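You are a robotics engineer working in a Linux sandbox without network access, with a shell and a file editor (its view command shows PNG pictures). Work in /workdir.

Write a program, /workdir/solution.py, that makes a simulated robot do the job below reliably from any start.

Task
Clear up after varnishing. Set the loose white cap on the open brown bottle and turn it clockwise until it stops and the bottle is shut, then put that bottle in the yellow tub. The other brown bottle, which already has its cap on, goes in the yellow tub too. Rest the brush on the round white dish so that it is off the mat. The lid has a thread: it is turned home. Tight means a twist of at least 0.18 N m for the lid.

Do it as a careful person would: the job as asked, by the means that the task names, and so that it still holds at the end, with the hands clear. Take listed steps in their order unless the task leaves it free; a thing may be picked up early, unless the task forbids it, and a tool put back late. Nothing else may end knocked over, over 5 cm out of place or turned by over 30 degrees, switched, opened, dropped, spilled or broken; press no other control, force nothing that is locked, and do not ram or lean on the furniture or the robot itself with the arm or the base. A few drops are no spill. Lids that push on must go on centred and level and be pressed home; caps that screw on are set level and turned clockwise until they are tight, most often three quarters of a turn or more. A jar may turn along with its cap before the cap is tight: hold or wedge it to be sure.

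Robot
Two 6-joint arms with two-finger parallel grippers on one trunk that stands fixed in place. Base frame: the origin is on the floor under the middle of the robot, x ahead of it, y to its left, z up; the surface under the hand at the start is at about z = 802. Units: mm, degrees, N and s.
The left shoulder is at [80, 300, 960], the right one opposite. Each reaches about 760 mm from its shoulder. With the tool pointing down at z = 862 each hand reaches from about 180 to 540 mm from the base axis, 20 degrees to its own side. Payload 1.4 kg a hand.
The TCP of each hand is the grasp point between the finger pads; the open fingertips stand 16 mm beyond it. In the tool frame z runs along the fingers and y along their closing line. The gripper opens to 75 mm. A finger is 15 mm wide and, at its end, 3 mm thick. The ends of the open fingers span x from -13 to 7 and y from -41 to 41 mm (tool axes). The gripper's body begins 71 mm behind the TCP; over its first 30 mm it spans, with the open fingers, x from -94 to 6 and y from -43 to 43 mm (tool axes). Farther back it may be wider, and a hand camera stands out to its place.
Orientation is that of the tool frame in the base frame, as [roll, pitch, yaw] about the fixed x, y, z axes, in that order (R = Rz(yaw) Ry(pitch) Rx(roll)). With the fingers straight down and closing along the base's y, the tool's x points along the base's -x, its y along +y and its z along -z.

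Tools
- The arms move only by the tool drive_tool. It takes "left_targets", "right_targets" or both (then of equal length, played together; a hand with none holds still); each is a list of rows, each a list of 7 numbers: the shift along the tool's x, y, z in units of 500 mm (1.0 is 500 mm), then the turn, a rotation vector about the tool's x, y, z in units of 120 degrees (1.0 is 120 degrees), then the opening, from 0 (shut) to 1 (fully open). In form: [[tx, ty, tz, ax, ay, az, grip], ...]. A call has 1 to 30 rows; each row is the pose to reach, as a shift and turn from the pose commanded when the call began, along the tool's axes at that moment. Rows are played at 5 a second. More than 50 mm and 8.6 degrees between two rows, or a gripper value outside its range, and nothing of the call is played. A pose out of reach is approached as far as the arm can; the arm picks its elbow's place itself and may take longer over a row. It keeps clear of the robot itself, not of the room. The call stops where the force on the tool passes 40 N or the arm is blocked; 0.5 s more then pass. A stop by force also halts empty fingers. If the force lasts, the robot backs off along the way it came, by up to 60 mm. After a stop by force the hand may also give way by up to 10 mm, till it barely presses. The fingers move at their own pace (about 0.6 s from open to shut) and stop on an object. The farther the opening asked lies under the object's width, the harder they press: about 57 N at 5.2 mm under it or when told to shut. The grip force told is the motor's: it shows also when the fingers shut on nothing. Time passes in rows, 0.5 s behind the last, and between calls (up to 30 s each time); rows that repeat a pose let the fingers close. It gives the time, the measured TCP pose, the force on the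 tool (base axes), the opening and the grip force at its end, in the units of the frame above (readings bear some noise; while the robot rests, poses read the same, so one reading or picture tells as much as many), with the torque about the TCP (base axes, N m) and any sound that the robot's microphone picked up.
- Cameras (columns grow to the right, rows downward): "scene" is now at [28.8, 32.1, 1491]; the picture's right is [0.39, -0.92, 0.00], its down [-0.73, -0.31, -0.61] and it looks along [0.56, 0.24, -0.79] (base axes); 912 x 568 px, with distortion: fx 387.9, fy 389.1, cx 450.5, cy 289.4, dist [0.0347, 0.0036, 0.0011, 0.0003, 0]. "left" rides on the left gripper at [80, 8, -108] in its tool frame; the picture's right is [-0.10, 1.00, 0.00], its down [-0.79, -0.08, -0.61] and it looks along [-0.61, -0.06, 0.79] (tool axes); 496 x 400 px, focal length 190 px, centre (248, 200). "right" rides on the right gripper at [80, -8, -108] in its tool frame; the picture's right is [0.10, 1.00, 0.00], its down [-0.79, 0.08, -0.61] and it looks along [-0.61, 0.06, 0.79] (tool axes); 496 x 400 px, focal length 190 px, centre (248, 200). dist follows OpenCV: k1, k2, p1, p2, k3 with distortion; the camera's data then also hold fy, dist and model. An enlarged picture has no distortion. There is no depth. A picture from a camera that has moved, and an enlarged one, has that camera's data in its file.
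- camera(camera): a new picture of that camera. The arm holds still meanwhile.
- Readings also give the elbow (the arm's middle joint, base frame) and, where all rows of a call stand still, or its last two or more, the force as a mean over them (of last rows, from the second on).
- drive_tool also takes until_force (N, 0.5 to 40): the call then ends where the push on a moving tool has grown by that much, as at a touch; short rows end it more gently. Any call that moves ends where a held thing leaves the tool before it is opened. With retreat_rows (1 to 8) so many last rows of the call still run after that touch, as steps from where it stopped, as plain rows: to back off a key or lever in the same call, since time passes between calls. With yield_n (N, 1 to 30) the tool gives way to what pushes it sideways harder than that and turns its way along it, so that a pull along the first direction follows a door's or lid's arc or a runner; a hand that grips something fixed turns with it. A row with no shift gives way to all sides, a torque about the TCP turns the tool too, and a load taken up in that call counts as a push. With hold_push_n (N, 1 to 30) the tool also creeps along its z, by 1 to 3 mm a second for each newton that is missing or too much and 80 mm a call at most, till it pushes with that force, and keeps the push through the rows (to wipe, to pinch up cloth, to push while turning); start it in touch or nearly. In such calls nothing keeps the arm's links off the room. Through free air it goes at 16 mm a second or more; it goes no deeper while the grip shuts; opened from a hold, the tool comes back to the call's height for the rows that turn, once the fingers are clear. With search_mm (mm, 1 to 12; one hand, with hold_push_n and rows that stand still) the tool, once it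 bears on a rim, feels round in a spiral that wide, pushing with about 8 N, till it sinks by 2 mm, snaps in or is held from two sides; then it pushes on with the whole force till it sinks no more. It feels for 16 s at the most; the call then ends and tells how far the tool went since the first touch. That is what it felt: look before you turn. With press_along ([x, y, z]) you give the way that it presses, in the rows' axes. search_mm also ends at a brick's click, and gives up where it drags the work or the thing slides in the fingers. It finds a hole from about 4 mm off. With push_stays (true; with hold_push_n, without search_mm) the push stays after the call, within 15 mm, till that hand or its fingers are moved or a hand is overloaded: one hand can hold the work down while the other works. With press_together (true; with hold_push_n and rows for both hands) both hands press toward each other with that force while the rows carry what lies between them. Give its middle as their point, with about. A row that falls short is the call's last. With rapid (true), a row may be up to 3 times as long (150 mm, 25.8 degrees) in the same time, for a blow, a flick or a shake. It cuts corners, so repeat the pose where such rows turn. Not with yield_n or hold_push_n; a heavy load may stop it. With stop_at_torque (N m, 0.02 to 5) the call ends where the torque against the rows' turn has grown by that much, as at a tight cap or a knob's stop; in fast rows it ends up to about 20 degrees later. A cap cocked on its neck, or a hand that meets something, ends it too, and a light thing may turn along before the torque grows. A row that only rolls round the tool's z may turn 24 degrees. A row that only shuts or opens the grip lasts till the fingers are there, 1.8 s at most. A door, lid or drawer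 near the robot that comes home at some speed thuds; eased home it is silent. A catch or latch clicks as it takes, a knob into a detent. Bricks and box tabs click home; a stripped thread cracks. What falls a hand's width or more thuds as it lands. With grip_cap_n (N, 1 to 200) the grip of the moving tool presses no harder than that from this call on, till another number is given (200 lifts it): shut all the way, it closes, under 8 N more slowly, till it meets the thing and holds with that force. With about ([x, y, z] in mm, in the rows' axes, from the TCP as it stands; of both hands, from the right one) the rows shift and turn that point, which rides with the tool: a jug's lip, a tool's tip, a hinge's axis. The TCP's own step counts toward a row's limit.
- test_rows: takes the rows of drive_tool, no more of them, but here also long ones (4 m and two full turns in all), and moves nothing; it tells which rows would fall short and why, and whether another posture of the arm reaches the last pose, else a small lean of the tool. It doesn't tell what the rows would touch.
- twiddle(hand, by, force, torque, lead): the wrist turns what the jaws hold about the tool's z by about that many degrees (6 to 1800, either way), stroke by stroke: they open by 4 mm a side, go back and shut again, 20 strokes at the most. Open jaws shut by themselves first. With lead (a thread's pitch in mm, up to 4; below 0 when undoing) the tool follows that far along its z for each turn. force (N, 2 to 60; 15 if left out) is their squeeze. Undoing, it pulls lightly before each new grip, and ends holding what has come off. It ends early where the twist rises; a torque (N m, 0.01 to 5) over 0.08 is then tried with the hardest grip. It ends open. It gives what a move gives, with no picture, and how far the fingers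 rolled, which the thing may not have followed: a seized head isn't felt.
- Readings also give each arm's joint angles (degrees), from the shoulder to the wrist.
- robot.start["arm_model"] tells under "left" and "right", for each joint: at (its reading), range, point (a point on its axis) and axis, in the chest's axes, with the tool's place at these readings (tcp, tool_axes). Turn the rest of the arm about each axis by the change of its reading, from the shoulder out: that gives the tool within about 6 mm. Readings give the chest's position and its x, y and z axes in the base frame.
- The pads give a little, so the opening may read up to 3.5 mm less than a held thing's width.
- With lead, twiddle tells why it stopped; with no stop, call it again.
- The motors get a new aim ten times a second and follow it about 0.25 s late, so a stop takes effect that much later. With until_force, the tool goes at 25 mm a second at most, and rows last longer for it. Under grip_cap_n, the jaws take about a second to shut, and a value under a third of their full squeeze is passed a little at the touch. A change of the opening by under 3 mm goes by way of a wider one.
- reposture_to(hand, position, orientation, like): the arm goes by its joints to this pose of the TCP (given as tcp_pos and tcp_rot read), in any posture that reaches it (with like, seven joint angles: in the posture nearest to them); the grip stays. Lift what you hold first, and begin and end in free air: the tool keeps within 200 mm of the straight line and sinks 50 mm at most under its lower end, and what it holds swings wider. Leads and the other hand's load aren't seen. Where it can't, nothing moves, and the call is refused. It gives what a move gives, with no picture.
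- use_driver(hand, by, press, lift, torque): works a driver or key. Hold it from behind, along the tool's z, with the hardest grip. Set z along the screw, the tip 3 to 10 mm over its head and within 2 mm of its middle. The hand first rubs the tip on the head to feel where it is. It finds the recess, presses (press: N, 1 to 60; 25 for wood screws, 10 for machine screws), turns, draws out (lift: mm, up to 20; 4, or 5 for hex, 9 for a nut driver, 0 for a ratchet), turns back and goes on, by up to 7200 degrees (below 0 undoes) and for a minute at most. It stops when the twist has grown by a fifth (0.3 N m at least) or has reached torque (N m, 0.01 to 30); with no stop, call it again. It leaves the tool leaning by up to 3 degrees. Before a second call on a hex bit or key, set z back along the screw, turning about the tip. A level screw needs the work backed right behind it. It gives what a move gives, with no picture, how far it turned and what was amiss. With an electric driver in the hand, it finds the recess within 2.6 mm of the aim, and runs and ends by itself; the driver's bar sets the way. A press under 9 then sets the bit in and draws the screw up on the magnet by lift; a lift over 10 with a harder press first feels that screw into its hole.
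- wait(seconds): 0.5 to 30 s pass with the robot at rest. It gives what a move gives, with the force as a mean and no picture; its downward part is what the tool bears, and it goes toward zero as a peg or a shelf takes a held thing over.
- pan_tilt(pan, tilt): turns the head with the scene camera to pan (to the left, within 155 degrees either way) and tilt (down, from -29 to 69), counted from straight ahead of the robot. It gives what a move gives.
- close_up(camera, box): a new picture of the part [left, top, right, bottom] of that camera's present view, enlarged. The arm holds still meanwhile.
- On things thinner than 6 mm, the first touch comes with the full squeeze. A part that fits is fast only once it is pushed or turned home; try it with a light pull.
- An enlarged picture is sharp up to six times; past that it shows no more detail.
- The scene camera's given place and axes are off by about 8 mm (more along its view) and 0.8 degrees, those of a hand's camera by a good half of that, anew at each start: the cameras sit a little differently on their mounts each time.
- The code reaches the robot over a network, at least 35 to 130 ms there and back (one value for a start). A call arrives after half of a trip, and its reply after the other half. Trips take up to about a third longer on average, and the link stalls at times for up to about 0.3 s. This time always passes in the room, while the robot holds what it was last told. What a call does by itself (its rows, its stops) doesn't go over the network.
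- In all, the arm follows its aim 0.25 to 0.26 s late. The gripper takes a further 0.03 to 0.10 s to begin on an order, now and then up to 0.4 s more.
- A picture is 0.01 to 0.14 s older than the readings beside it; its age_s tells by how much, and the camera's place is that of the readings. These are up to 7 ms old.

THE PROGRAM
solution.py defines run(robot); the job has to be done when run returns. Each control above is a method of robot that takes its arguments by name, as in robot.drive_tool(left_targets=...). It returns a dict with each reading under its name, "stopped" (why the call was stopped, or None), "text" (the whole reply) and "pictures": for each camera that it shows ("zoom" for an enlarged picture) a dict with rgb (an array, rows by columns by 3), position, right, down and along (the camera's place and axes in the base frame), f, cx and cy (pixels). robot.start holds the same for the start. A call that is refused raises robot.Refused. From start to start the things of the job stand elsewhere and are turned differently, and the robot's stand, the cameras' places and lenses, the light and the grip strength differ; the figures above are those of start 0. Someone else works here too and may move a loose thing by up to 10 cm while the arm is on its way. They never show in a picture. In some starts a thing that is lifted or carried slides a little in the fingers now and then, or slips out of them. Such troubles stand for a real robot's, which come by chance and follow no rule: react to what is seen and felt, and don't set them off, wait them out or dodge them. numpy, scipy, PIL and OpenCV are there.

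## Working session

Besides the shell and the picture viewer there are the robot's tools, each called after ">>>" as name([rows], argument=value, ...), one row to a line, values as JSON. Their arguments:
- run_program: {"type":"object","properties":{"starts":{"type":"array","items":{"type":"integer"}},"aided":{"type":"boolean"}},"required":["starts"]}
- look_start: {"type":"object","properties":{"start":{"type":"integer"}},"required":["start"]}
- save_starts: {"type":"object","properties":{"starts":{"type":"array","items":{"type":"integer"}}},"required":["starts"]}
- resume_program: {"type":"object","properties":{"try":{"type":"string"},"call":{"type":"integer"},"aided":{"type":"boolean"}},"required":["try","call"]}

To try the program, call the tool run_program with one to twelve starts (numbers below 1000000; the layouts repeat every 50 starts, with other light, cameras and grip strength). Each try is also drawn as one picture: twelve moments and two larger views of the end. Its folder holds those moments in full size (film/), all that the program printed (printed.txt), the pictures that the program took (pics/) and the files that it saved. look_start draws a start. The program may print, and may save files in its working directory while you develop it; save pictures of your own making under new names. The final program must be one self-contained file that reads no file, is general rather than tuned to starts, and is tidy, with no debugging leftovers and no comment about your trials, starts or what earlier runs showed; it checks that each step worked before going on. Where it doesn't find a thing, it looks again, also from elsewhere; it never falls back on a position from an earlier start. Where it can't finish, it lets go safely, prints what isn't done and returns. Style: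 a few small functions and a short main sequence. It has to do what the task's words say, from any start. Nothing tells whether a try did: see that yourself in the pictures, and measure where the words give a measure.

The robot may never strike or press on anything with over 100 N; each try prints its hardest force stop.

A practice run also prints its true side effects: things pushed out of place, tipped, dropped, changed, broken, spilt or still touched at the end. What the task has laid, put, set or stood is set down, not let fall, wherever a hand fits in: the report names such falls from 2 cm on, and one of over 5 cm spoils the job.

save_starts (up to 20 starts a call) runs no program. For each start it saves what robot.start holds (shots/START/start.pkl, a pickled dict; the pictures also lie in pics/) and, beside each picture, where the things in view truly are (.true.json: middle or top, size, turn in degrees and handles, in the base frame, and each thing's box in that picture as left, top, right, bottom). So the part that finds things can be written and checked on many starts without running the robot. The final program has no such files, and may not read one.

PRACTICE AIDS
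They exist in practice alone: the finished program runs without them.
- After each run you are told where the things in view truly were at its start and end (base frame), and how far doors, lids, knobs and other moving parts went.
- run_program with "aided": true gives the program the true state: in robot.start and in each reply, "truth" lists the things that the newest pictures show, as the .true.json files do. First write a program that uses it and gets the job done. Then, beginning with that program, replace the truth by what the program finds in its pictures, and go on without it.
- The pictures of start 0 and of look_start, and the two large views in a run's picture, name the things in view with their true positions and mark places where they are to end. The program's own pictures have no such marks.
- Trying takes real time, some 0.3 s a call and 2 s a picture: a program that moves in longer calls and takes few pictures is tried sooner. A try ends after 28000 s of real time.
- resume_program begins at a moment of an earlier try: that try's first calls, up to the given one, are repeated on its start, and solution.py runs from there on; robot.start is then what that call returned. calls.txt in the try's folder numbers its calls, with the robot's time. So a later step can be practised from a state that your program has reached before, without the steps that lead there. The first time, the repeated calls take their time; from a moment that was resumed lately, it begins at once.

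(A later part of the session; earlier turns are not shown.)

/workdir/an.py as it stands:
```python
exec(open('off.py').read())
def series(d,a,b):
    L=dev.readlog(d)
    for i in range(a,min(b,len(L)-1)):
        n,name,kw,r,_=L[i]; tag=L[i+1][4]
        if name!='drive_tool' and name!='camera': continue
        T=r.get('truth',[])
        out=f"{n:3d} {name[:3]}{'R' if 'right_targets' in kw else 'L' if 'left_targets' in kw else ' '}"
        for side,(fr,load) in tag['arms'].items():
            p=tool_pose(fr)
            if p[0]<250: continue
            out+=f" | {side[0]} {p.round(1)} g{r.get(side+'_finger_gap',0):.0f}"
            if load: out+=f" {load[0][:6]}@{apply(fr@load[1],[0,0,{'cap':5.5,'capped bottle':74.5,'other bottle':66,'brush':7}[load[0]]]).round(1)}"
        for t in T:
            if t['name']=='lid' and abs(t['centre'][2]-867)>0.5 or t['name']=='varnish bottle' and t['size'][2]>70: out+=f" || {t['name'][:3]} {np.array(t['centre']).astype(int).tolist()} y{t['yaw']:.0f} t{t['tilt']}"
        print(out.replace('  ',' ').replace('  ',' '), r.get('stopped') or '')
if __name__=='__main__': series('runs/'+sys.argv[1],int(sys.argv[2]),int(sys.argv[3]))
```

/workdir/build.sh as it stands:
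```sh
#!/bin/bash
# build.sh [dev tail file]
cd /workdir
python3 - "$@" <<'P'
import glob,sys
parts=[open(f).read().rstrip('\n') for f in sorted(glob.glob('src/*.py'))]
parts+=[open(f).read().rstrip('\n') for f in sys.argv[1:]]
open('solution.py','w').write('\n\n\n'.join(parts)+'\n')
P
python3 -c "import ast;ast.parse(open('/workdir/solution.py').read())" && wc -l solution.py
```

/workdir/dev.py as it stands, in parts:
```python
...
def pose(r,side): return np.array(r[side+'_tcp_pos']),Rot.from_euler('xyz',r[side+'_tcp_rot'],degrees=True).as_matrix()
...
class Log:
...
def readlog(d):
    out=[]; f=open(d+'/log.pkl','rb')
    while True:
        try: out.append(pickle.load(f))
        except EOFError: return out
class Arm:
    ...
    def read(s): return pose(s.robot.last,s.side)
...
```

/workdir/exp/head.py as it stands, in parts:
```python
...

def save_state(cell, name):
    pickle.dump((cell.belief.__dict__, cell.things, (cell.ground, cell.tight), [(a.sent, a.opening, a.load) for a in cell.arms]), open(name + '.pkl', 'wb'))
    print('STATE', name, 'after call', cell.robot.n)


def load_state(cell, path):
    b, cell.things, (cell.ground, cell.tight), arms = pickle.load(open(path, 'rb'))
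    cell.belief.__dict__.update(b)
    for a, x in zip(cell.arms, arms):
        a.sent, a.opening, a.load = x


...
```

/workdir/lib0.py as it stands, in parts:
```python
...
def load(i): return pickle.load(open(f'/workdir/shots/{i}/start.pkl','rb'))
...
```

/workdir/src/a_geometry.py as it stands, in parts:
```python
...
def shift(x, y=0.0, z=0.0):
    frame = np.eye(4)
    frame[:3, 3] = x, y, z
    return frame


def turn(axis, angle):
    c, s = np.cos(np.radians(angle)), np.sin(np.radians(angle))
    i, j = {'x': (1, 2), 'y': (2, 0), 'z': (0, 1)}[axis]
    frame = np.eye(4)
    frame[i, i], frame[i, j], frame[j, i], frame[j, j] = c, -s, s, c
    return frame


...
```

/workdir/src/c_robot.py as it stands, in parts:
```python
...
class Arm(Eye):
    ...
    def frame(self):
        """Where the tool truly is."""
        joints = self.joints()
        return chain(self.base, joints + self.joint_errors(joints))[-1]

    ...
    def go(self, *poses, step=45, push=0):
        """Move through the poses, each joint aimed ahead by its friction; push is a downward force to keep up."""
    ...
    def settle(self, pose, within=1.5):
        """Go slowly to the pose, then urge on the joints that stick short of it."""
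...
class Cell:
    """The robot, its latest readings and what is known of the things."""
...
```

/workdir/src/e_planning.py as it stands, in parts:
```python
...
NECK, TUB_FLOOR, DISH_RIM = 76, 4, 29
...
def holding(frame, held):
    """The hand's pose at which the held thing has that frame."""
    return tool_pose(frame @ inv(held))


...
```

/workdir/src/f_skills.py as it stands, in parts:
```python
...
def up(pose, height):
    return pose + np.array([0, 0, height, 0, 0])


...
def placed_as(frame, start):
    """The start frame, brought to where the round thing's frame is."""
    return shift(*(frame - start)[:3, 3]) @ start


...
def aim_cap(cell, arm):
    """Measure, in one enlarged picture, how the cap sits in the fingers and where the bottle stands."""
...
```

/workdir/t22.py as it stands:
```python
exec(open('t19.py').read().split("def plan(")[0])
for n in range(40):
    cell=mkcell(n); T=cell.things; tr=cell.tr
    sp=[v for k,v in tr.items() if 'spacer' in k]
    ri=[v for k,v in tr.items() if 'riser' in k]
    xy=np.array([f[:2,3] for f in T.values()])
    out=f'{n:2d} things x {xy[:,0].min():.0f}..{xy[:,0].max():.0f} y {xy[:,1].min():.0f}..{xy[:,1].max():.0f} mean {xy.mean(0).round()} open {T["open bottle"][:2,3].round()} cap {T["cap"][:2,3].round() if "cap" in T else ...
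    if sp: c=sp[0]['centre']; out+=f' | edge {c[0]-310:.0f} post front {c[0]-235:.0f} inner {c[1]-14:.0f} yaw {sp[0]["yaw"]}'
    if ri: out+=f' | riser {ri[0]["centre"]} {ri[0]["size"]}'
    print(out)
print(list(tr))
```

```bash
cd /workdir && ls runs | tail -12; cat off.py; cat runs/017_start0/printed.txt | cut -c1-260 | grep -v "^ *settled\|credit" | head -150
```

```text
013_start7
014_start7
015_start5
016_start5
017_start0
017_start1
017_start14
017_start20
017_start24
017_start3
017_start39
017_start5
import glob
for f in sorted(glob.glob('/workdir/src/*.py')): exec(open(f).read())
import dev,time,pickle,sys
np.set_printoptions(precision=2,suppress=True,linewidth=220)
NM={'tub':'tub','open':'open bottle','shut':'other bottle','dish':'dish','brush':'brush','cap':'cap'}
class Fake:
    def __init__(s,start): s.start=start
def draw(view,items,scale=1):
    im=np.clip(view.image[...,::-1]*60,0,255).astype(np.uint8).copy()
    if scale!=1: im=cv2.resize(im,None,fx=scale,fy=scale)
    S=lambda p:np.round(((p+.5)*scale-.5)*16).astype(np.int32)
    for name,frame in items:
        for _,_,px in outlines(view,name,frame): cv2.polylines(im,[S(px)],True,(0,255,0),1,cv2.LINE_AA,4)
        for e in find_edges(view,name,frame,1.5)[0]: cv2.circle(im,tuple(S(e[5:])),24,(0,0,255),-1,cv2.LINE_AA,4)
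    return im
def masks(view):
    return (np.dstack([view.masks['white'],view.masks['white']*.8+view.masks['yellow'],view.masks['brown']+view.masks['yellow']]).clip(0,1)*255).astype(np.uint8)
class Plain:
    def true_frame(s,g): return g
class Replay:
    """Gives a run's logged replies in order."""
    class Refused(Exception): pass
    def __init__(s,d,n=0):
        s.L=dev.readlog(d); s.pm=dev.picmap(d); s.start=s.L[n][3]; s.n=n; s.tag=None
    def __getattr__(s,name):
        def f(**kw):
            s.n+=1; n,nm,k,r,tag=s.L[s.n]
            if nm!=name: raise SystemExit(f'replay left at call {n}: {name} instead of {nm}')
            r=dict(r)
            if r['pictures']: r['pictures']={c:dev.loadpic(s.pm[n]) for c in r['pictures']}
            return r
        return f
learned left 3
learned left 4
learned left 5
learned left 2
[-0.17  0.39 -0.99 -0.96  0.34  2.17 -0.01 -0.07  0.13 -0.04 -0.81 -4.01 -0.31  0.18  0.34]
learned right 2
learned right 3
learned right 4
learned right 5
[-0.6  -0.53 -0.05 -2.49 -2.59 -2.52  0.44 -0.01  0.07 -1.29 -0.22  4.74  0.01 -0.43  0.22]
   stock tub moved 0.3
   stock dish moved 0.0
   stock other bottle moved 0.2
   stock brush moved 0.5
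   stock open bottle moved 0.1
   unseen []
STATE stock0 after call 48
   left sees cap at [538.81   5.14 801.  ] was [539.17   6.02 801.  ]
at cap     t106.2 pose [532.81   6.6  818.01 -14.96  36.73] lag [ 0.17  0.92  0.39 -0.63 -0.02  0.13] F [-2.3  0.7  4. ] M [ 0.07  0.12 -0.04] gap 50.1  
lifted     t110.4 pose [533.09   6.89 910.8  -15.04  36.5 ] lag [ 0.02 -1.03 -0.71  0.54 -0.02 -0.07] F [ 0.4 -0.5 -2.4] M [-0.05 -0.03 -0.01] gap 24.2  
   left sees open bottle at [399.96 133.75 801.32] was [399.46 132.54 801.  ]
STATE over after call 61
   aim: bottle [ 0.17  1.34 -0.05] cap [ 0.15 -0.27  0.04] 0.8541666666666666
   peck 0 [ 1.54 -1.5  -0.72]
   aim: bottle [ 0.64 -0.69 -0.16] cap [-0.07  0.09  0.03] 0.8333333333333334
   peck 0 [ 1.31 -2.93 -0.51]
   aim: bottle [ 0.38  0.52 -0.07] cap [-0.38  0.24  0.01] 0.8541666666666666
   peck 1.8 [ 1.89 -0.39 -0.41]
   aim: bottle [-0.04 -1.35 -0.06] cap [ 0.85 -0.54  0.04] 0.8125
   peck -1.8 [-0.62 -0.46 -0.27]
   aim: bottle [ 1.05  1.57 -0.08] cap [-1.12  0.46 -0.  ] 0.8958333333333334
   peck 0.9 [ 0.21 -0.98 -0.35]
   aim: bottle [-0.45 -1.72 -0.11] cap [-0.7  -0.35 -0.01] 0.7708333333333334
   peck -0.9 [ 0.57 -1.83 -0.11]
   aim: bottle [ 1.35  1.66 -0.04] cap [0.53 0.26 0.04] 0.8125
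   peck 3.4 [ 3.26 -0.24 -0.12]
   aim: bottle [-0.14 -1.65  0.04] cap [ 0.52 -0.    0.03] 0.8333333333333334
   peck -3.4 [-1.73 -0.26 -0.01]
Trouble: the cap does not go over the neck
   at call 136 clock: 200.7
left_tcp_pos: [391.9, 130.4, 892.5]
left_tcp_rot: [-179.8, 36.5, -163.2]
left_wrist_force: [-0.4, 0.1, 6.2]
left_wrist_torque: [0.02, -0.01, 0.0]
left_finger_gap: 24.2
left_gripper_force: 56.9
left_joint angles: [34.7, 10.2, 0.0, 117.0, 27.9, 117.6, 45.2]
left_elbow: [117.4, 262.5, 1220.6]
right_tcp_pos: [219.6, -304.5, 982.6]
right_tcp_rot: [-177.1, -2.5, 177.5]
right_wrist_force: [1.5, 0.3, 1.0]
right_wrist_torque: [-0.01, 0.01, -0.03]
right_finger_gap: 75.1
right_gripper_force: 0.1
right_joint angles: [0.4, -12.6, 0.0, 115.7, 79.6, 92.8, 2.9]
right_elbow: [20.7, -302.2, 1221.8]
left joints allow a turn about the tool's z of: [170.0, -70.0]
chest position: [-0.0, 0.0, 960.0]
chest axes: [[1.0, 0.0, 0.0001], [0.0, 1.0, 0.0], [-0.0001, 0.0, 1.0]]
head pan, tilt: [0.1, 55.9]
set        t213.6 pose [501.    59.38 818.08  -0.01  36.18] lag [0.18 1.2  0.05 0.39 0.07 0.01] F [ 1.5 -0.9  3.5] M [ 0.01  0.13 -0.07] gap 24.2  
   stock tub moved 0.2
   stock dish moved 0.0
   stock other bottle moved 0.0
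   stock brush moved 1.6
   stock open bottle moved 1.5
   unseen []
STATE stock1 after call 160
   left sees cap at [506.02  59.94 801.  ] was [513.55  60.57 800.99]
at cap     t245.5 pose [502.21  60.46 819.73  -0.1   29.54] lag [ 0.12  1.04 -0.13  0.05 -0.37 -0.09] F [-0.2 -0.6  2.1] M [0.04 0.05 0.01] gap 50.4  
lifted     t249.6 pose [500.93  62.45 914.44   0.05  29.31] lag [ 0.09 -0.67 -0.99  0.53  0.15 -0.04] F [-0.9  0.8 -1.6] M [ 0.02 -0.06  0.01] gap 24.7  
   left sees open bottle at [402.2  133.35 800.93] was [402.02 132.19 800.79]
STATE over after call 172
   aim: bottle [ 0.17  1.05 -0.03] cap [ 3.29 -0.1   0.09] 0.7916666666666666
   peck 0 [-0.97  0.29 -1.93]
   aim: bottle [-0.28 -1.43  0.  ] cap [-0.71 -0.06 -0.01] 0.9583333333333334
   peck 0 [-0.58  0.12 -1.94]
   aim: bottle [0.42 0.27 0.03] cap [0.74 0.2  0.03] 0.8125
   peck 1.8 [ 1.45  0.39 -2.12]
   aim: bottle [ 0.46 -0.19 -0.03] cap [ 0.7  -0.09  0.04] 0.8333333333333334
   peck -1.8 [-1.43  0.06 -1.88]
   aim: bottle [ 1.18  1.47 -0.04] cap [ 0.66 -0.37  0.03] 0.875
   peck 0.9 [ 0.2   0.22 -1.93]
   aim: bottle [-0.51 -1.18 -0.13] cap [-1.25  0.08 -0.02] 0.8958333333333334
   peck -0.9 [-1.3   0.   -1.79]
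   aim: bottle [ 0.45  1.17 -0.01] cap [-0.44  0.13  0.  ] 0.9166666666666666
   peck 3.4 [ 2.61  0.44 -2.19]
pressed    t336.5 pose [398.19 133.41 893.36  14.67  29.93] lag [-0.05  1.    1.56  1.51  0.75 -0.15] F [ 2.3 -2.2  5.9] M [-0.02  0.11 -0.01] gap 24.2  
turned     t347.1 pose [395.94 142.54 888.22 -75.    29.1 ] lag [ 0.56  1.86  0.43  0.43 -1.22  0.85] F [-3.8 -0.7  4.3] M [ 0.   -0.01  0.05] gap 24.2  
hanging    t352.0 pose [392.4  138.98 986.61 -75.5   29.34] lag [-0.07 -0.57 -0.55  0.27 -0.32 -0.16] F [-1.   0.3 -2.6] M [-0.06 -0.03 -0.04] gap 24.2  
STATE hanging after call 251
helper     t375.0 pose [376.28 205.34 917.19  75.2   85.08] lag [ 0.32  0.66 -0.48  0.45  0.47 -0.1 ] F [-2.3 -5.1  1.6] M [ 0.   -0.03  0.05] gap 75.1  
STATE both after call 262
21:0.09 43:0.08 65:0.00 89:0.07 112:0.12 130:0.06    settled 0 [-0.36  0.09  1.38 -0.33 -0.02]
21:0.08 43:0.07 66:0.08 89:0.17 105:0.34 109:0.38 113:0.47    settled 0 [ 0.01  0.85  0.    0.17 -0.59]
   left sees tub at [641.77 202.26 801.07] was [642.68 198.36 801.02]
set        t473.7 pose [624.41 167.22 884.78  -7.    42.19] lag [0.15 1.02 0.11 0.39 0.12 0.  ] F [-5.   2.1  1.7] M [-0.01 -0.06  0.  ] gap 24.6  
   stock tub moved 4.3
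   stock dish moved 0.0
   stock other bottle moved 0.0
   stock brush moved 1.4
   stock capped bottle moved 1.0
   unseen []
STATE stock2 after call 317
   left sees other bottle at [419.78 250.28 800.35] was [418.94 245.74 800.94]
at other bottle t498.0 pose [413.78 245.69 874.96  44.84  49.94] lag [ 0.26  0.86  0.22 -0.44 -0.03 -0.26] F [-1.3 -0.3  2. ] M [0.01 0.05 0.02] gap 50.2  
lifted     t502.3 pose [412.44 246.52 973.57  44.83  49.72] lag [ 0.1  -0.46 -0.53  0.19  0.06 -0.32] F [ 0.6  0.3 -3.5] M [-0.01 -0.03  0.01] gap 24.1  
   scene sees tub at [642.72 198.37 801.08] was [642.65 198.32 801.07]
set        t515.7 pose [638.05 234.15 874.78  -7.24  48.49] lag [ 0.09  0.91  0.14  0.14  0.07 -0.02] F [-3.9  0.2  1.4] M [0.   0.05 0.03] gap 24.1  
   stock tub moved 0.2
   stock dish moved 0.0
   stock other bottle moved 3.8
   stock brush moved 0.3
   stock capped bottle moved 0.1
   unseen []
STATE stock3 after call 346
   left sees brush at [389.44 384.77 800.97] was [392.33 380.41 800.95]
at brush   t540.0 pose [346.82 333.35 818.53  50.42  29.53] lag [-0.07  0.46  0.57 -0.76 -0.4  -0.44] F [-0.6  0.5  2.9] M [-0.02  0.02 -0.03] gap 46.1  
Trouble: the fingers missed the brush
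   at call 353 clock: 541.7
left_tcp_pos: [341.9, 333.2, 816.8]
left_tcp_rot: [179.5, 29.7, -127.9]
left_wrist_force: [0.6, -0.5, 2.2]
left_mean force: [0.65, -0.1, 1.71]
left_wrist_torque: [0.02, 0.03, -0.01]
left_finger_gap: 0.0
left_gripper_force: 44.1
left_joint angles: [0.6, 5.5, 0.0, 140.6, 15.2, 113.5, 48.9]
left_elbow: [105.5, 300.4, 1219.8]
right_tcp_pos: [223.5, -304.8, 981.8]
right_tcp_rot: [-176.9, -3.1, 177.8]
right_wrist_force: [0.0, -0.2, 0.6]
right_mean force: [0.76, 0.51, 0.2]
right_wrist_torque: [0.0, -0.01, 0.03]
right_finger_gap: 74.8
right_gripper_force: 0.1
right_joint angles: [0.6, -11.2, 0.0, 114.9, 79.5, 92.9, 2.8]
right_elbow: [28.4, -297.5, 1218.8]
left joints allow a turn about the tool's z of: [180.0, -70.0]
chest position: [0.1, 0.0, 960.0]
chest axes: [[1.0, 0.0, 0.0], [0.0, 1.0, 0.0], [0.0, 0.0, 1.0]]
head pan, tilt: [0.1, 55.9]
   stock tub moved 0.1
   stock dish moved 0.0
   stock other bottle moved 0.0
   stock brush moved 93.5
   stock capped bottle moved 0.0
   unseen []
STATE stock4 after call 369
   left sees brush at [466.04 342.   800.9 ] was [467.95 338.84 800.98]
```

```bash
cd /workdir && python3 an.py 017_start0 55 137 | cut -c1-220; python3 - <<'P'
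import dev
L=dev.readlog('/workdir/runs/017_start0')
print(L[70][3]['truth'])
P
```

```text
 55 driL | l [532.8 5.4 820.4 -15.1 36.8] g50 || var [390, 131, 839] y77 t0 || lid [530, 4, 807] y-90 t0 
 56 driL | l [532.8 6.6 818. -15. 36.7] g50 || var [390, 131, 839] y77 t0 || lid [530, 4, 807] y-90 t0 
 57 driL | l [533.7 6.6 818.1 -15. 36.9] g24 cap@[539.7 5. 806.6] || var [390, 131, 839] y77 t0 || lid [530, 4, 807] y-90 t0 
 58 driL | l [533.1 6.9 910.8 -15. 36.5] g24 cap@[539. 5.3 899.3] || var [390, 131, 839] y77 t0 || lid [530, 4, 899] y-90 t1 
 59 driL | l [392. 130.9 916.2 14.8 36.5] g24 cap@[397.9 132.4 904.6] || var [390, 131, 839] y77 t0 || lid [388, 130, 905] y-60 t1 
 60 cam | l [392. 130.9 916.2 14.8 36.5] g0 cap@[397.9 132.4 904.6] || var [390, 131, 839] y77 t0 || lid [388, 130, 905] y-60 t1 
 62 driL | l [393.2 132.1 905.7 15. 36.5] g24 cap@[399.1 133.6 894.1] || var [390, 131, 839] y77 t0 || lid [389, 130, 895] y-60 t1 
 63 cam | l [393.2 132.1 905.7 15. 36.5] g0 cap@[399.1 133.6 894.1] || var [390, 131, 839] y77 t0 || lid [389, 130, 895] y-60 t1 
 65 driL | l [393.5 134.2 897. 15.1 36.6] g24 cap@[399.7 135.6 885.5] || var [390, 131, 839] y77 t0 || lid [389, 132, 886] y-60 t0 
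 66 driL | l [395.9 132.6 893.5 15.1 36.7] g24 cap@[402. 134. 882.1] || var [392, 130, 840] y78 t3 || lid [392, 131, 883] y-60 t0 
 67 driL | l [393.8 133.8 905.9 15.1 36.7] g24 cap@[400. 135.2 894.4] || var [390, 131, 839] y78 t0 || lid [390, 132, 895] y-60 t0 
 68 cam | l [393.8 133.8 905.9 15.1 36.7] g0 cap@[400. 135.2 894.4] || var [390, 131, 839] y78 t0 || lid [390, 132, 895] y-60 t0 
 70 driL | l [393.8 132.3 896. 14.9 36.4] g24 cap@[399.8 133.8 884.6] || var [390, 131, 839] y78 t0 || lid [390, 131, 885] y-60 t1 
 71 driL | l [394.1 133.7 895.9 15.1 36.4] g24 cap@[400.1 135.2 884.5] || var [390, 131, 839] y78 t0 || lid [389, 132, 885] y-60 t1 
 72 driL | l [393.4 132.7 896.1 14.9 36.4] g24 cap@[399.4 134.2 884.7] || var [390, 131, 839] y78 t0 || lid [389, 132, 885] y-60 t1 
 73 driL | l [394.3 133.7 896.1 15.1 36.5] g24 cap@[400.3 135.1 884.7] || var [390, 131, 839] y78 t0 || lid [390, 131, 885] y-60 t1 
 74 driL | l [394.6 131.3 896.8 14.9 36.7] g24 cap@[400.7 132.7 885.3] || var [390, 131, 839] y78 t0 || lid [391, 131, 886] y-60 t0 
 75 driL | l [394.8 132. 897.4 15. 36.7] g24 cap@[400.9 133.4 885.9] || var [390, 131, 839] y78 t0 || lid [391, 131, 886] y-60 t0 
 76 driL | l [394.2 133. 896.1 15.1 36.6] g24 cap@[400.3 134.4 884.6] || var [390, 131, 839] y78 t0 || lid [390, 131, 885] y-60 t0 
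 77 driL | l [393.6 132.9 896.2 15. 36.6] g24 cap@[399.6 134.3 884.7] || var [390, 131, 839] y78 t0 || lid [389, 132, 885] y-60 t1 
 78 driL | l [393.7 132.9 896.1 15. 36.5] g24 cap@[399.7 134.3 884.6] || var [390, 131, 839] y78 t0 || lid [389, 132, 885] y-60 t0 
 79 driL | l [393.6 132.8 896.2 15. 36.6] g24 cap@[399.6 134.2 884.7] || var [390, 131, 839] y78 t0 || lid [389, 132, 885] y-60 t0 
 80 driL | l [393.8 133. 896.3 15. 36.6] g24 cap@[399.8 134.4 884.8] || var [390, 131, 839] y78 t0 || lid [389, 132, 885] y-60 t0 
 81 driL | l [394.2 133.6 896.3 15.2 36.6] g24 cap@[400.3 135. 884.8] || var [390, 131, 839] y78 t0 || lid [390, 131, 885] y-60 t0 
 82 driL | l [393.5 132.1 896.2 14.9 36.6] g24 cap@[399.5 133.5 884.7] || var [390, 131, 839] y78 t0 || lid [390, 131, 885] y-60 t0 
 83 driL | l [396.7 130.5 893.5 15. 36.9] g24 cap@[402.8 131.9 882.1] || var [392, 130, 840] y78 t4 || lid [393, 129, 883] y-60 t0 
 84 driL | l [394.2 133.4 905.4 15.2 36.8] g24 cap@[400.3 134.9 893.9] || var [390, 131, 839] y78 t0 || lid [390, 131, 894] y-60 t0 
 85 cam | l [394.2 133.4 905.4 15.2 36.8] g0 cap@[400.3 134.9 893.9] || var [390, 131, 839] y78 t0 || lid [390, 131, 894] y-60 t0 
 87 driL | l [396. 134. 896.4 14.7 36.5] g24 cap@[401.6 135.6 885. ] || var [390, 131, 839] y78 t0 || lid [391, 132, 885] y-61 t0 
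 88 driL | l [397.2 134.1 896.9 15. 36.7] g24 cap@[402.9 135.7 885.5] || var [390, 131, 839] y78 t0 || lid [393, 132, 886] y-60 t0 
 89 driL | l [397.6 133.3 893.6 15. 36.3] g24 cap@[403.1 135. 882.1] || var [391, 131, 839] y78 t0 || lid [393, 131, 883] y-60 t1 
 90 driL | l [394.2 132.9 905.1 15.2 36.8] g24 cap@[399.9 134.5 893.6] || var [391, 131, 839] y78 t0 || lid [390, 132, 894] y-60 t0 
 91 cam | l [394.2 132.9 905.1 15.2 36.8] g0 cap@[399.9 134.5 893.6] || var [391, 131, 839] y78 t0 || lid [390, 132, 894] y-60 t0 
 93 driL | l [390.9 131.3 896.2 14.9 36.5] g24 cap@[397.4 132.6 884.7] || var [391, 131, 839] y78 t0 || lid [387, 131, 885] y-60 t1 
 94 driL | l [392.2 132.5 896.4 15.1 36.5] g24 cap@[398.7 133.8 885. ] || var [391, 131, 839] y78 t0 || lid [388, 131, 885] y-60 t1 
 95 driL | l [391.7 131.1 896.3 14.9 36.5] g24 cap@[398.2 132.4 884.9] || var [391, 131, 839] y78 t0 || lid [388, 131, 885] y-60 t1 
 96 driL | l [393.2 131. 897.2 15. 36.9] g24 cap@[399.9 132.2 885.8] || var [391, 131, 839] y78 t0 || lid [389, 129, 886] y-60 t1 
 97 driL | l [391.9 131.1 896.7 14.9 36.7] g24 cap@[398.6 132.4 885.3] || var [391, 131, 839] y78 t0 || lid [388, 130, 885] y-60 t0 
 98 driL | l [392.5 132.3 896.7 15.2 36.6] g24 cap@[399.1 133.6 885.2] || var [391, 131, 839] y78 t0 || lid [388, 130, 886] y-60 t0 
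 99 driL | l [394.1 131.5 893.6 15.1 36.6] g24 cap@[400.6 132.9 882.2] || var [392, 131, 840] y78 t2 || lid [390, 130, 883] y-60 t0 
100 driL | l [394.2 132.4 905.9 15.1 36.9] g24 cap@[400.8 133.7 894.5] || var [391, 131, 839] y78 t0 || lid [389, 130, 895] y-60 t0 
101 cam | l [394.2 132.4 905.9 15.1 36.9] g0 cap@[400.8 133.7 894.5] || var [391, 131, 839] y78 t0 || lid [389, 130, 895] y-60 t0 
103 driL | l [395.9 133.7 896.2 15.1 36.5] g24 cap@[401.2 135.2 884.8] || var [391, 131, 839] y78 t0 || lid [391, 131, 885] y-60 t1 
104 driL | l [396.9 134.1 895.5 15.2 36.7] g24 cap@[402.2 135.6 884.1] || var [391, 131, 839] y78 t0 || lid [392, 132, 884] y-60 t0 
105 driL | l [397.1 134.5 895.6 15.2 36.6] g24 cap@[402.4 136. 884.2] || var [391, 131, 839] y78 t0 || lid [392, 132, 884] y-60 t0 
106 driL | l [397. 133.6 897.7 14.9 36.9] g24 cap@[402.5 135.1 886.3] || var [391, 131, 839] y78 t0 || lid [393, 132, 886] y-60 t0 
107 driL | l [397. 133.9 897.3 15. 36.7] g24 cap@[402.5 135.4 885.8] || var [391, 131, 839] y78 t0 || lid [392, 132, 886] y-61 t0 
108 driL | l [397.4 132.7 893.5 14.9 36.2] g24 cap@[402.7 134.2 882.1] || var [392, 130, 840] y78 t1 || lid [393, 131, 883] y-60 t1 
109 driL | l [396.1 132.8 906.9 14.8 36.7] g24 cap@[401.5 134.2 895.4] || var [391, 131, 839] y78 t0 || lid [392, 132, 895] y-61 t0 
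110 cam | l [396.1 132.8 906.9 14.8 36.7] g0 cap@[401.5 134.2 895.4] || var [391, 131, 839] y78 t0 || lid [392, 132, 895] y-61 t0 
112 driL | l [395.1 132.3 896.7 14.8 36.3] g24 cap@[399.8 133.2 885.3] || var [391, 131, 839] y78 t0 || lid [391, 132, 886] y-61 t1 
113 driL | l [396.1 132.9 896.3 15. 36.5] g24 cap@[400.8 133.8 884.9] || var [391, 131, 839] y78 t0 || lid [392, 131, 885] y-60 t1 
114 driL | l [398. 130.8 893.6 14.9 36.6] g24 cap@[402.8 131.8 882.2] || var [393, 130, 840] y78 t3 || lid [394, 130, 883] y-60 t0 
115 driL | l [396.5 133.1 905. 15.1 36.7] g24 cap@[401.3 134. 893.6] || var [392, 131, 839] y78 t0 || lid [392, 131, 894] y-61 t1 
116 cam | l [396.5 133.1 905. 15.1 36.7] g0 cap@[401.3 134. 893.6] || var [392, 131, 839] y78 t0 || lid [392, 131, 894] y-61 t1 
118 driL | l [399.5 134.1 896.4 14.9 36.6] g24 cap@[404.7 135.5 885. ] || var [392, 131, 839] y78 t0 || lid [395, 132, 885] y-61 t0 
119 driL | l [400.4 134.8 895.8 15. 36.7] g24 cap@[405.6 136.1 884.5] || var [392, 131, 839] y78 t0 || lid [396, 133, 885] y-61 t0 
120 driL | l [400.5 135.4 896. 15.1 36.7] g24 cap@[405.7 136.7 884.7] || var [392, 131, 839] y78 t0 || lid [396, 133, 885] y-61 t0 
121 driL | l [400.1 134.5 896. 15. 36.7] g24 cap@[405.3 135.8 884.7] || var [392, 131, 839] y78 t0 || lid [396, 133, 885] y-61 t0 
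122 driL | l [400.2 134.7 896. 15. 36.7] g24 cap@[405.4 136. 884.7] || var [392, 131, 839] y78 t0 || lid [396, 133, 885] y-61 t0 
123 driL | l [400.3 134.9 896. 15. 36.7] g24 cap@[405.5 136.2 884.7] || var [392, 131, 839] y78 t0 || lid [396, 133, 885] y-61 t0 
124 driL | l [400.6 135.3 896.1 15.1 36.7] g24 cap@[405.8 136.6 884.8] || var [392, 131, 839] y78 t0 || lid [396, 133, 885] y-61 t0 
125 driL | l [399.9 134.5 895.9 14.9 36.7] g24 cap@[405.1 135.8 884.6] || var [392, 131, 839] y78 t0 || lid [396, 133, 885] y-61 t0 
126 driL | l [400.1 134.9 896. 15. 36.7] g24 cap@[405.3 136.2 884.7] || var [392, 131, 839] y78 t0 || lid [396, 133, 885] y-61 t0 
127 driL | l [401.2 134.6 896.8 15.1 36.9] g24 cap@[406.5 135.9 885.5] || var [392, 131, 839] y78 t0 || lid [397, 132, 886] y-61 t0 
128 driL | l [401.1 134.2 893.5 14.8 36.6] g24 cap@[406.3 135.6 882.1] || var [392, 131, 840] y78 t1 || lid [397, 133, 883] y-61 t0 
129 driL | l [397.1 134. 905.2 14.9 36.6] g24 cap@[402.4 135.3 893.9] || var [392, 131, 839] y78 t0 || lid [393, 133, 894] y-60 t0 
130 cam | l [397.1 134. 905.2 14.9 36.6] g0 cap@[402.4 135.3 893.9] || var [392, 131, 839] y78 t0 || lid [393, 133, 894] y-60 t0 
132 driL | l [392.7 130.6 896.9 14.6 36.3] g24 cap@[398.4 132. 885.5] || var [392, 131, 839] y78 t0 || lid [389, 130, 886] y-61 t1 
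133 driL | l [392.9 130.8 896. 15. 36.5] g24 cap@[398.6 132.2 884.7] || var [392, 131, 839] y78 t0 || lid [389, 130, 885] y-60 t1 
134 driL | l [393.1 131.1 896.2 14.9 36.6] g24 cap@[398.8 132.6 884.9] || var [392, 131, 839] y78 t0 || lid [389, 130, 885] y-60 t0 
135 driL | l [393.4 130.9 896.5 15. 36.7] g24 cap@[399.2 132.4 885.2] || var [392, 131, 839] y78 t0 || lid [390, 130, 885] y-60 t0 
136 driL | l [395.6 131.1 893.6 15.1 36.8] g24 cap@[401.3 132.7 882.3] || var [394, 131, 840] y78 t2 || lid [392, 130, 883] y-60 t0 
[{'name': 'varnish bottle', 'centre': [390.0, 131.0, 839.0], 'size': [40.0, 40.0, 76.0], 'yaw': 78.0, 'tilt': 0, 'foot_top_z': [801.0, 877.0]}, {'name': 'yellow parts tub', 'centre': [634.0, 196.0, 829.0], 'size': [130.0, 100.0, 55.0], 'yaw': 53.0, 'tilt': 0, 'foot_top_z': [801.0, 856.0]}, {'name': 'varnish bottle', 'centre': [410.0, 244.0, 835.0], 'size': [40.0, 40.0, 68.0], 'yaw': -90.0, 'tilt': 0, 'foot_top_z': [801.0, 869.0]}, {'name': 'glue brush', 'centre': [384.0, 379.0, 808.0], 'size': [165.0, 38.0, 12.0], 'yaw': 50.0, 'tilt': 0, 'foot_top_z': [801.0, 814.0], 'handles': [[353.0, 342.0, 807.0]]}, {'name': 'glue dish', 'centre': [592.0, 465.0, 816.0], 'size': [84.0, 82.0, 29.0], 'yaw': 127.0, 'tilt': 0, 'foot_top_z': [801.0, 830.0]}, {'name': 'lid', 'centre': [390.0, 131.0, 885.0], 'size': [26.0, 26.0, 11.0], 'yaw': -60.0, 'tilt': 1, 'foot_top_z': [879.0, 891.0]}, {'name': 'lid', 'centre': [410.0, 244.0, 867.0], 'size': [26.0, 26.0, 11.0], 'yaw': -90.0, 'tilt': 0, 'foot_top_z': [862.0, 873.0]}, {'name': 'long spacer block', 'centre': [570.0, -436.0, 825.0], 'size': [20.0, 40.0, 50.0], 'yaw': -90.0, 'tilt': 0, 'foot_top_z': [800.0, 850.0]}]
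```

```bash
cd /workdir && for s in 1 3 5 20 24 39; do echo "== $s"; grep "aim:\|peck\|Trouble\|stock.*moved [1-9][0-9]" runs/017_start$s/printed.txt | cut -c1-150; done
```

```text
== 1
   aim: bottle [0.38 0.5  0.15] cap [-2.06  0.65 -0.04] 0.7291666666666666
   peck 0 [ 0.23 -0.12  0.07]
   aim: bottle [ 1.14 -1.86  0.15] cap [-0.33 -0.02  0.07] 0.7708333333333334
   peck 0 [ 0.82  0.52 -0.12]
   aim: bottle [ 0.18 -0.28 -0.03] cap [-0.06  0.22 -0.08] 0.8125
   peck 1.8 [ 2.02 -0.63 -0.25]
   aim: bottle [0.26 0.22 0.11] cap [1.03 0.01 0.03] 0.7708333333333334
   peck -1.8 [-0.53  0.38 -0.06]
   aim: bottle [-0.84  2.7  -0.06] cap [0.5  0.02 0.09] 0.75
   peck 0.9 [ 0.51 -1.18 -0.47]
   aim: bottle [ 0.05 -0.48 -0.01] cap [-0.97  0.18  0.02] 0.8333333333333334
   peck -0.9 [-1.02 -0.67 -0.19]
   aim: bottle [-0.21  0.57  0.05] cap [ 4.75 -0.16  0.28] 0.5625
   peck 3.4 [ 3.81 -0.43  0.17]
   aim: bottle [ 1.98 -2.31  0.03] cap [-5.45 -0.26 -0.24] 0.875
   peck -3.4 [-3.33  1.07 -4.2 ]
== 3
   aim: bottle [-0.37 -1.74 -0.05] cap [5.49 1.01 0.18] 0.6458333333333334
   peck 0 [ 1.2  -0.83 -1.62]
   aim: bottle [ 1.94 -0.21 -0.31] cap [ 0.5  -0.48  0.02] 0.6458333333333334
   peck 0 [-0.88  1.8  -5.27]
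== 5
   aim: bottle [-0.26 -0.71 -0.03] cap [-1.24 -0.   -0.04] 0.6666666666666666
   peck 0 [-1.95 -0.02  0.56]
   aim: bottle [ 0.4   0.02 -0.02] cap [ 0.65 -0.06 -0.01] 0.7083333333333334
   peck 0 [-1.41 -0.69  0.33]
   aim: bottle [ 0.87 -0.69 -0.08] cap [-0.15 -0.12 -0.02] 0.75
   peck 1.8 [1.61 0.49 0.72]
   aim: bottle [-0.1  -0.56 -0.03] cap [-0.42  0.23 -0.03] 0.6458333333333334
   peck -1.8 [-2.03  1.56 -3.03]
Trouble: the right arm was stopped: stopped in row 4 (right hand): the held thing left the tool; the commanded pose is now the measured one
    raise Trouble(f'the {self.name} arm was stopped: {stopped}')
<run_path>.Trouble: the right arm was stopped: stopped in row 4 (right hand): the held thing left the tool; the commanded pose is now the measured one
    raise Trouble(f'there is no free place for the {name}')
<run_path>.Trouble: there is no free place for the capped bottle
== 20
   aim: bottle [0.29 2.07 0.22] cap [5.84 1.19 0.32] 0.75
   peck 0 [ 1.96  0.6  -1.12]
   aim: bottle [ 0.11 -2.22 -0.01] cap [-0.37 -0.02  0.06] 0.6875
   peck 0 [ 2.81  0.91 -1.23]
   aim: bottle [ 0.35 -0.55  0.18] cap [ 0.34 -0.46  0.07] 0.7083333333333334
   peck 1.8 [ 5.03  0.93 -1.49]
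   aim: bottle [ 0.39  0.13 -0.01] cap [-1.09  0.2   0.06] 0.7708333333333334
   peck -1.8 [ 0.84  0.87 -1.13]
   aim: bottle [ 0.26 -0.1   0.06] cap [ 0.13 -0.1   0.11] 0.7083333333333334
   peck 0.9 [ 3.79  0.64 -1.3 ]
   aim: bottle [ 0.43 -0.17  0.13] cap [0.19 0.18 0.07] 0.8541666666666666
   peck -0.9 [ 1.86  1.07 -1.46]
   aim: bottle [ 0.07 -0.05 -0.05] cap [-0.34 -0.32  0.1 ] 0.75
   peck 3.4 [ 6.25 -0.02 -1.19]
   aim: bottle [ 0.22  0.14 -0.1 ] cap [-0.19  0.34  0.11] 0.8333333333333334
   peck -3.4 [-1.07  0.78 -0.7 ]
Trouble: the cap does not go over the neck
   aim: bottle [ 0.44  1.42 -0.15] cap [3.24 0.4  0.12] 0.8541666666666666
   peck 0 [ 2.15 -0.79 -1.46]
   aim: bottle [ 0.54 -0.54 -0.02] cap [ 0.16 -0.05  0.04] 0.8125
   peck 0 [ 3.07 -0.69 -1.11]
   aim: bottle [ 0.06 -0.17  0.01] cap [-0.86 -0.03  0.03] 0.9375
   peck 1.8 [ 0.23  0.39 -6.13]
== 24
   aim: bottle [-0.29 -0.53 -0.09] cap [-1.46  0.29 -0.03] 0.7916666666666666
   peck 0 [ 2.1  -2.12 -0.49]
   aim: bottle [ 0.71 -1.14  0.  ] cap [ 0.53  0.1  -0.  ] 0.875
   peck 0 [ 1.54 -1.05 -0.67]
   aim: bottle [ 0.13  0.17 -0.11] cap [-0.39  0.26 -0.02] 0.9375
   peck 1.8 [ 0.66  0.79 -0.92]
   aim: bottle [ 0.2   0.01 -0.19] cap [ 0.09 -0.03 -0.01] 0.875
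   peck -1.8 [ 0.82 -0.52 -0.19]
   aim: bottle [ 0.27  0.96 -0.14] cap [0.43 0.32 0.  ] 0.9375
   peck 0.9 [ 0.01  1.6  -4.24]
Trouble: the fingers missed the capped bottle
    raise Trouble(f'the fingers missed the {name}')
<run_path>.Trouble: the fingers missed the capped bottle
    raise Trouble(f'there is no free place for the {name}')
<run_path>.Trouble: there is no free place for the capped bottle
== 39
   aim: bottle [-0.11 -0.45 -0.13] cap [4.73 0.23 0.2 ] 0.6875
   peck 0 [ 0.9  -0.76 -2.04]
   aim: bottle [ 0.94 -1.86 -0.2 ] cap [-0.2  -0.56  0.08] 0.5625
   peck 0 [ 2.13 -0.54 -1.97]
   aim: bottle [ 0.28  0.33 -0.02] cap [0.43 0.58 0.07] 0.625
   peck 1.8 [ 0.64  1.54 -6.33]
21:0.08 Trouble: the right arm was stopped: stopped in row 7 (right hand): the held thing left the tool; the commanded pose is now the measured one
    raise Trouble(f'the {self.name} arm was stopped: {stopped}')
<run_path>.Trouble: the right arm was stopped: stopped in row 7 (right hand): the held thing left the tool; the commanded pose is now the measured one
```

```bash
cd /workdir && ls exp; grep -l search_mm exp/* ; grep -n "search_mm" exp/*.py | head; for d in runs/00[6-9]* runs/01[0-2]*; do echo $d; grep -i "search\|felt\|drag" $d/printed.txt | cut -c1-400 | head -5; done; python3 t22.py 2>/dev/null | head -45
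```

```text
e1.py
e2.py
e3.py
e4.py
e5.py
e6.py
e7.py
head.py
runs/006_start14
runs/006_start19
runs/006_start2
runs/006_start20
runs/006_start34
runs/006_start7
runs/007_start35
runs/008_start35
runs/009_start35
runs/010_start35
runs/011_start7
runs/012_start7
 0 things x 384..634 y 4..465 mean [490. 236.] open [390. 131.] cap [530.   4.] | riser [602.0, 662.0, 881.0] [200.0, 185.0, 160.0]
 1 things x 476..789 y -210..307 mean [616.  71.] open [527. -55.] cap [ 670. -210.] | edge 310 post front 385 inner -500 yaw -90.0 | riser [652.0, 612.0, 881.0] [200.0, 185.0, 160.0]
 2 things x 437..728 y -154..237 mean [548.  54.] open [ 457. -110.] cap [ 580. -154.] | edge 310 post front 385 inner -500 yaw -90.0 | riser [652.0, 612.0, 881.0] [200.0, 185.0, 160.0]
 3 things x 485..714 y -260..217 mean [584.  -8.] open [ 485. -122.] cap [ 611. -260.] | riser [752.0, 562.0, 881.0] [200.0, 185.0, 160.0]
 4 things x 342..660 y -124..297 mean [497. 104.] open [450.  44.] cap [ 530. -124.] | edge 260 post front 335 inner -500 yaw -90.0 | riser [602.0, 612.0, 881.0] [200.0, 185.0, 160.0]
 5 things x 326..576 y -210..272 mean [438.  43.] open [ 326. -129.] cap [ 472. -210.] | edge 260 post front 335 inner -500 yaw -90.0 | riser [602.0, 612.0, 881.0] [200.0, 185.0, 160.0]
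 6 things x 460..649 y -289..232 mean [559. -30.] open [ 537. -171.] cap [ 580. -289.] | edge 310 post front 385 inner -500 yaw -90.0 | riser [652.0, 612.0, 881.0] [200.0, 185.0, 160.0]
 7 things x 355..697 y -210..232 mean [529.  46.] open [448. -33.] cap [ 569. -210.] | edge 260 post front 335 inner -500 yaw -90.0 | riser [602.0, 612.0, 881.0] [200.0, 185.0, 160.0]
 8 things x 400..649 y -126..366 mean [514. 112.] open [457. -69.] cap [ 530. -126.] | edge 260 post front 335 inner -550 yaw -90.0 | riser [602.0, 562.0, 881.0] [200.0, 185.0, 160.0]
 9 things x 419..673 y -260..250 mean [539. -12.] open [ 445. -148.] cap [ 599. -260.] | edge 260 post front 335 inner -550 yaw -90.0 | riser [602.0, 562.0, 881.0] [200.0, 185.0, 160.0]
10 things x 384..638 y -215..201 mean [501.   9.] open [ 442. -196.] cap [ 530. -215.] | edge 260 post front 335 inner -550 yaw -90.0 | riser [602.0, 562.0, 881.0] [200.0, 185.0, 160.0]
11 things x 449..714 y -218..292 mean [566.  16.] open [ 449. -213.] cap [ 630. -218.] | edge 360 post front 435 inner -400 yaw -90.0
12 things x 382..654 y -243..214 mean [538.  -2.] open [ 520. -136.] cap [ 580. -243.] | edge 310 post front 385 inner -500 yaw -90.0 | riser [652.0, 612.0, 881.0] [200.0, 185.0, 160.0]
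13 things x 419..703 y -160..441 mean [557. 105.] open [445. -68.] cap [ 635. -160.] | riser [602.0, 662.0, 881.0] [200.0, 185.0, 160.0]
14 things x 389..725 y -240..347 mean [533.   6.] open [ 471. -218.] cap [ 580. -240.] | edge 310 post front 385 inner -350 yaw -90.0
15 things x 448..754 y -210..262 mean [570.  27.] open [ 452. -131.] cap [ 637. -210.] | edge 210 post front 285 inner -500 yaw -90.0 | riser [552.0, 612.0, 881.0] [200.0, 185.0, 160.0]
16 things x 410..588 y -27..466 mean [488. 186.] open [426.  -7.] cap [530. -27.] | edge 260 post front 335 inner -500 yaw -90.0 | riser [602.0, 612.0, 881.0] [200.0, 185.0, 160.0]
17 things x 418..707 y -245..214 mean [536.  -4.] open [ 418. -245.] cap [ 558. -210.] | edge 360 post front 435 inner -500 yaw -90.0 | riser [702.0, 612.0, 881.0] [200.0, 185.0, 160.0]
18 things x 401..613 y -94..349 mean [480. 124.] open [411.  24.] cap [530. -94.] | edge 260 post front 335 inner -500 yaw -90.0 | riser [602.0, 612.0, 881.0] [200.0, 185.0, 160.0]
19 things x 410..730 y -160..275 mean [555.  60.] open [457. -78.] cap [ 587. -160.] | edge 210 post front 285 inner -450 yaw -90.0 | riser [552.0, 662.0, 881.0] [200.0, 185.0, 160.0]
20 things x 446..698 y -404..209 mean [ 537. -136.] open [ 476. -404.] cap [ 580. -367.] | edge 310 post front 385 inner -550 yaw -90.0 | riser [652.0, 562.0, 881.0] [200.0, 185.0, 160.0]
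21 things x 372..608 y -252..291 mean [474.  11.] open [ 415. -252.] cap [ 492. -210.] | riser [652.0, 612.0, 881.0] [200.0, 185.0, 160.0]
22 things x 374..673 y -251..227 mean [493.  -5.] open [405. -76.] cap [ 530. -251.] | edge 260 post front 335 inner -500 yaw -90.0 | riser [602.0, 612.0, 881.0] [200.0, 185.0, 160.0]
23 things x 347..644 y -260..231 mean [486. -27.] open [ 347. -121.] cap [ 537. -260.] | edge 310 post front 385 inner -550 yaw -90.0 | riser [652.0, 562.0, 881.0] [200.0, 185.0, 160.0]
24 things x 349..637 y -290..90 mean [463. -94.] open [ 397. -290.] cap None | edge 260 post front 335 inner -500 yaw -90.0 | riser [602.0, 612.0, 881.0] [200.0, 185.0, 160.0]
25 things x 427..736 y -260..302 mean [541. -11.] open [ 427. -125.] cap [ 588. -260.] | edge 210 post front 285 inner -550 yaw -90.0 | riser [552.0, 562.0, 881.0] [200.0, 185.0, 160.0]
26 things x 460..683 y -398..72 mean [ 551. -169.] open [ 519. -297.] cap [ 580. -398.] | edge 310 post front 385 inner -500 yaw -90.0 | riser [652.0, 612.0, 881.0] [200.0, 185.0, 160.0]
27 things x 337..597 y -166..285 mean [467.  55.] open [337. -92.] cap [ 530. -166.] | edge 260 post front 335 inner -500 yaw -90.0 | riser [602.0, 612.0, 881.0] [200.0, 185.0, 160.0]
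28 things x 410..650 y -298..123 mean [519. -72.] open [ 421. -222.] cap [ 530. -298.] | edge 260 post front 335 inner -550 yaw -90.0 | riser [602.0, 562.0, 881.0] [200.0, 185.0, 160.0]
29 things x 453..662 y -58..365 mean [547. 158.] open [453.   2.] cap [580. -58.] | edge 310 post front 385 inner -500 yaw -90.0 | riser [652.0, 612.0, 881.0] [200.0, 185.0, 160.0]
30 things x 408..610 y -317..224 mean [493. -53.] open [ 408. -218.] cap [ 530. -317.] | edge 260 post front 335 inner -500 yaw -90.0 | riser [602.0, 612.0, 881.0] [200.0, 185.0, 160.0]
31 things x 458..683 y -200..247 mean [581.  33.] open [ 507. -200.] cap [ 652. -160.] | edge 260 post front 335 inner -450 yaw -90.0 | riser [602.0, 662.0, 881.0] [200.0, 185.0, 160.0]
32 things x 410..619 y -88..394 mean [519. 165.] open [495. 120.] cap [530. -88.] | edge 260 post front 335 inner -450 yaw -90.0 | riser [602.0, 662.0, 881.0] [200.0, 185.0, 160.0]
33 things x 326..660 y -210..321 mean [459.  64.] open [326. -81.] cap [ 527. -210.] | edge 210 post front 285 inner -500 yaw -90.0 | riser [552.0, 612.0, 881.0] [200.0, 185.0, 160.0]
34 things x 279..610 y -238..241 mean [462.  -1.] open [ 279. -135.] cap [ 480. -238.] | edge 210 post front 285 inner -650 yaw -90.0 | riser [552.0, 462.0, 881.0] [200.0, 185.0, 160.0]
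35 things x 278..553 y -210..255 mean [410.  15.] open [ 420. -146.] cap [ 403. -210.] | edge 210 post front 285 inner -500 yaw -90.0 | riser [552.0, 612.0, 881.0] [200.0, 185.0, 160.0]
36 things x 368..629 y -351..119 mean [ 511. -128.] open [ 457. -222.] cap [ 580. -351.] | edge 310 post front 385 inner -450 yaw -90.0 | riser [652.0, 662.0, 881.0] [200.0, 185.0, 160.0]
37 things x 278..564 y -198..258 mean [415.  43.] open [ 346. -198.] cap [ 449. -160.] | edge 260 post front 335 inner -450 yaw -90.0 | riser [602.0, 662.0, 881.0] [200.0, 185.0, 160.0]
38 things x 278..490 y -257..249 mean [418. -35.] open [ 428. -234.] cap [ 480. -257.] | edge 210 post front 285 inner -450 yaw -90.0 | riser [552.0, 662.0, 881.0] [200.0, 185.0, 160.0]
39 things x 434..799 y -360..236 mean [ 602. -102.] open [ 587. -280.] cap [ 647. -360.] | edge 210 post front 285 inner -650 yaw -90.0 | riser [552.0, 462.0, 881.0] [200.0, 185.0, 160.0]
['open', 'tub', 'shut', 'brush', 'dish', 'lid2', 'cap', 'taped riser block', 'short stop block', 'long spacer block']
```

```bash
cd /workdir && cat exp/e7.py | head -30; grep STATE runs/017_start{1,20,5,3,24,39}/printed.txt | grep over
cat > exp/e8.py <<'P'
def tr(cell, tag):
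    T = cell.now.get('truth', [])
    b = [t for t in T if t['name'] == 'varnish bottle' and t['size'][2] > 70]
    c = [t for t in T if t['name'] == 'lid' and abs(t['centre'][2] - 867) > 0.5]
    print('    ', tag, 'bottle', [(t['centre'], t['tilt']) for t in b], 'cap', [(t['centre'], t['tilt'], t['foot_top_z'][0]) for t in c], flush=True)


def hooked(goal, lean, along, depth):
    return goal @ shift(along - 11, 0, -depth) @ turn('y', -lean) @ shift(11)


def run(robot):
    robot = dev.Log(robot)
    cell = Cell(robot)
    robot.cell = cell
    import glob
    for d in sorted(glob.glob('/workdir/runs/017_*/over.pkl')):
        load_state(cell, d)
        arm = next(a for a in cell.arms if a.load)
        if norm(arm.sent[:3, 3] - arm.read('tcp_pos')) < 15 and d.split('/')[-2] == '017_start' + WHICH:
            break
    print(d)
    goal = placed_as(cell.things['open bottle'] @ shift(0, 0, NECK), turn('z', arm.pose()[3]))
    for lean, ex, ey in TRIALS:
        print('trial', lean, ex, ey)
        arm.go(up(holding(goal, arm.load[1]), 12), step=15)
        aim_cap(cell, arm)
        held = arm.load[1]
        goal = placed_as(cell.things['open bottle'] @ shift(0, 0, NECK), goal)
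        g = goal @ shift(ex, ey)
        arm.go(holding(hooked(g, lean, -4, -8), held), step=20)
        arm.settle(holding(hooked(g, lean, -4, 2.5), held), 1.2)
        tr(cell, 'lowered')
        arm.go(holding(hooked(g, lean, 3, 2.5), held), step=4)
        tr(cell, 'slid')
        arm.go(holding(hooked(g, lean / 2, 3, 3.5), held), holding(hooked(g, 0, 2.5, 4.5), held), step=10)
        tr(cell, 'level')
        arm.go(holding(hooked(g, 0, 0, 7), held), step=4, push=1)
        tr(cell, 'down')
        print('   result', (inv(goal) @ arm.frame() @ held)[:3, 3], arm.read('wrist_force'))
        arm.go(up(arm.pose(), 14), step=10)
        tr(cell, 'lifted')


WHICH = '0'
TRIALS = [(20, 0, 0), (20, 0, 0), (20, 1.5, 0), (20, -1.5, 0), (20, 0, 1.5), (20, 0, -1.5), (12, 0, 0), (12, 0, 1.5), (12, 0, -1.5), (20, 0, 2.5), (20, 0, -2.5)]
P
sed -i 's/^def save_state(cell, name):/def save_state(cell, name):/' exp/head.py; ./build.sh exp/head.py exp/e8.py; ls runs/017_start0/*.pkl
```

```text
_twist = twist
def twist(arm):
    tight = _twist(arm)
    s = arm.cell.robot.start
    if tight and any(abs(t['centre'][0] - 326) < 2 and abs(t['centre'][1] + 129) < 2 for t in s.get('truth', [])):
        cell = arm.cell; helper = cell.arms[1]
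        print('STRIP TEST')
        take_cap(cell, arm, helper, 70, TURNING_HOLD)
        held = arm.load[1]; bottle = arm.frame() @ held
        arm.look()
        for angle in range(5, 126, 5):
            arm.go(holding(bottle @ turn('z', -angle), held))
            show(arm, f'st{angle}')
            print('      ', helper.read('wrist_torque'), [(t['name'], t['yaw'], t['centre']) for t in cell.now['truth'] if t['centre'][2] > 880 and 'block' not in t['name']])
        raise SystemExit
    return tight
runs/017_start1/printed.txt:STATE over after call 96
runs/017_start20/printed.txt:STATE over after call 67
runs/017_start20/printed.txt:STATE over after call 167
runs/017_start5/printed.txt:STATE over after call 62
runs/017_start3/printed.txt:STATE over after call 59
runs/017_start24/printed.txt:STATE over after call 59
runs/017_start39/printed.txt:STATE over after call 86
1328 solution.py
runs/017_start0/both.pkl
runs/017_start0/hanging.pkl
runs/017_start0/log.pkl
runs/017_start0/over.pkl
runs/017_start0/stock0.pkl
runs/017_start0/stock1.pkl
runs/017_start0/stock2.pkl
runs/017_start0/stock3.pkl
runs/017_start0/stock4.pkl
runs/017_start0/stock5.pkl
```

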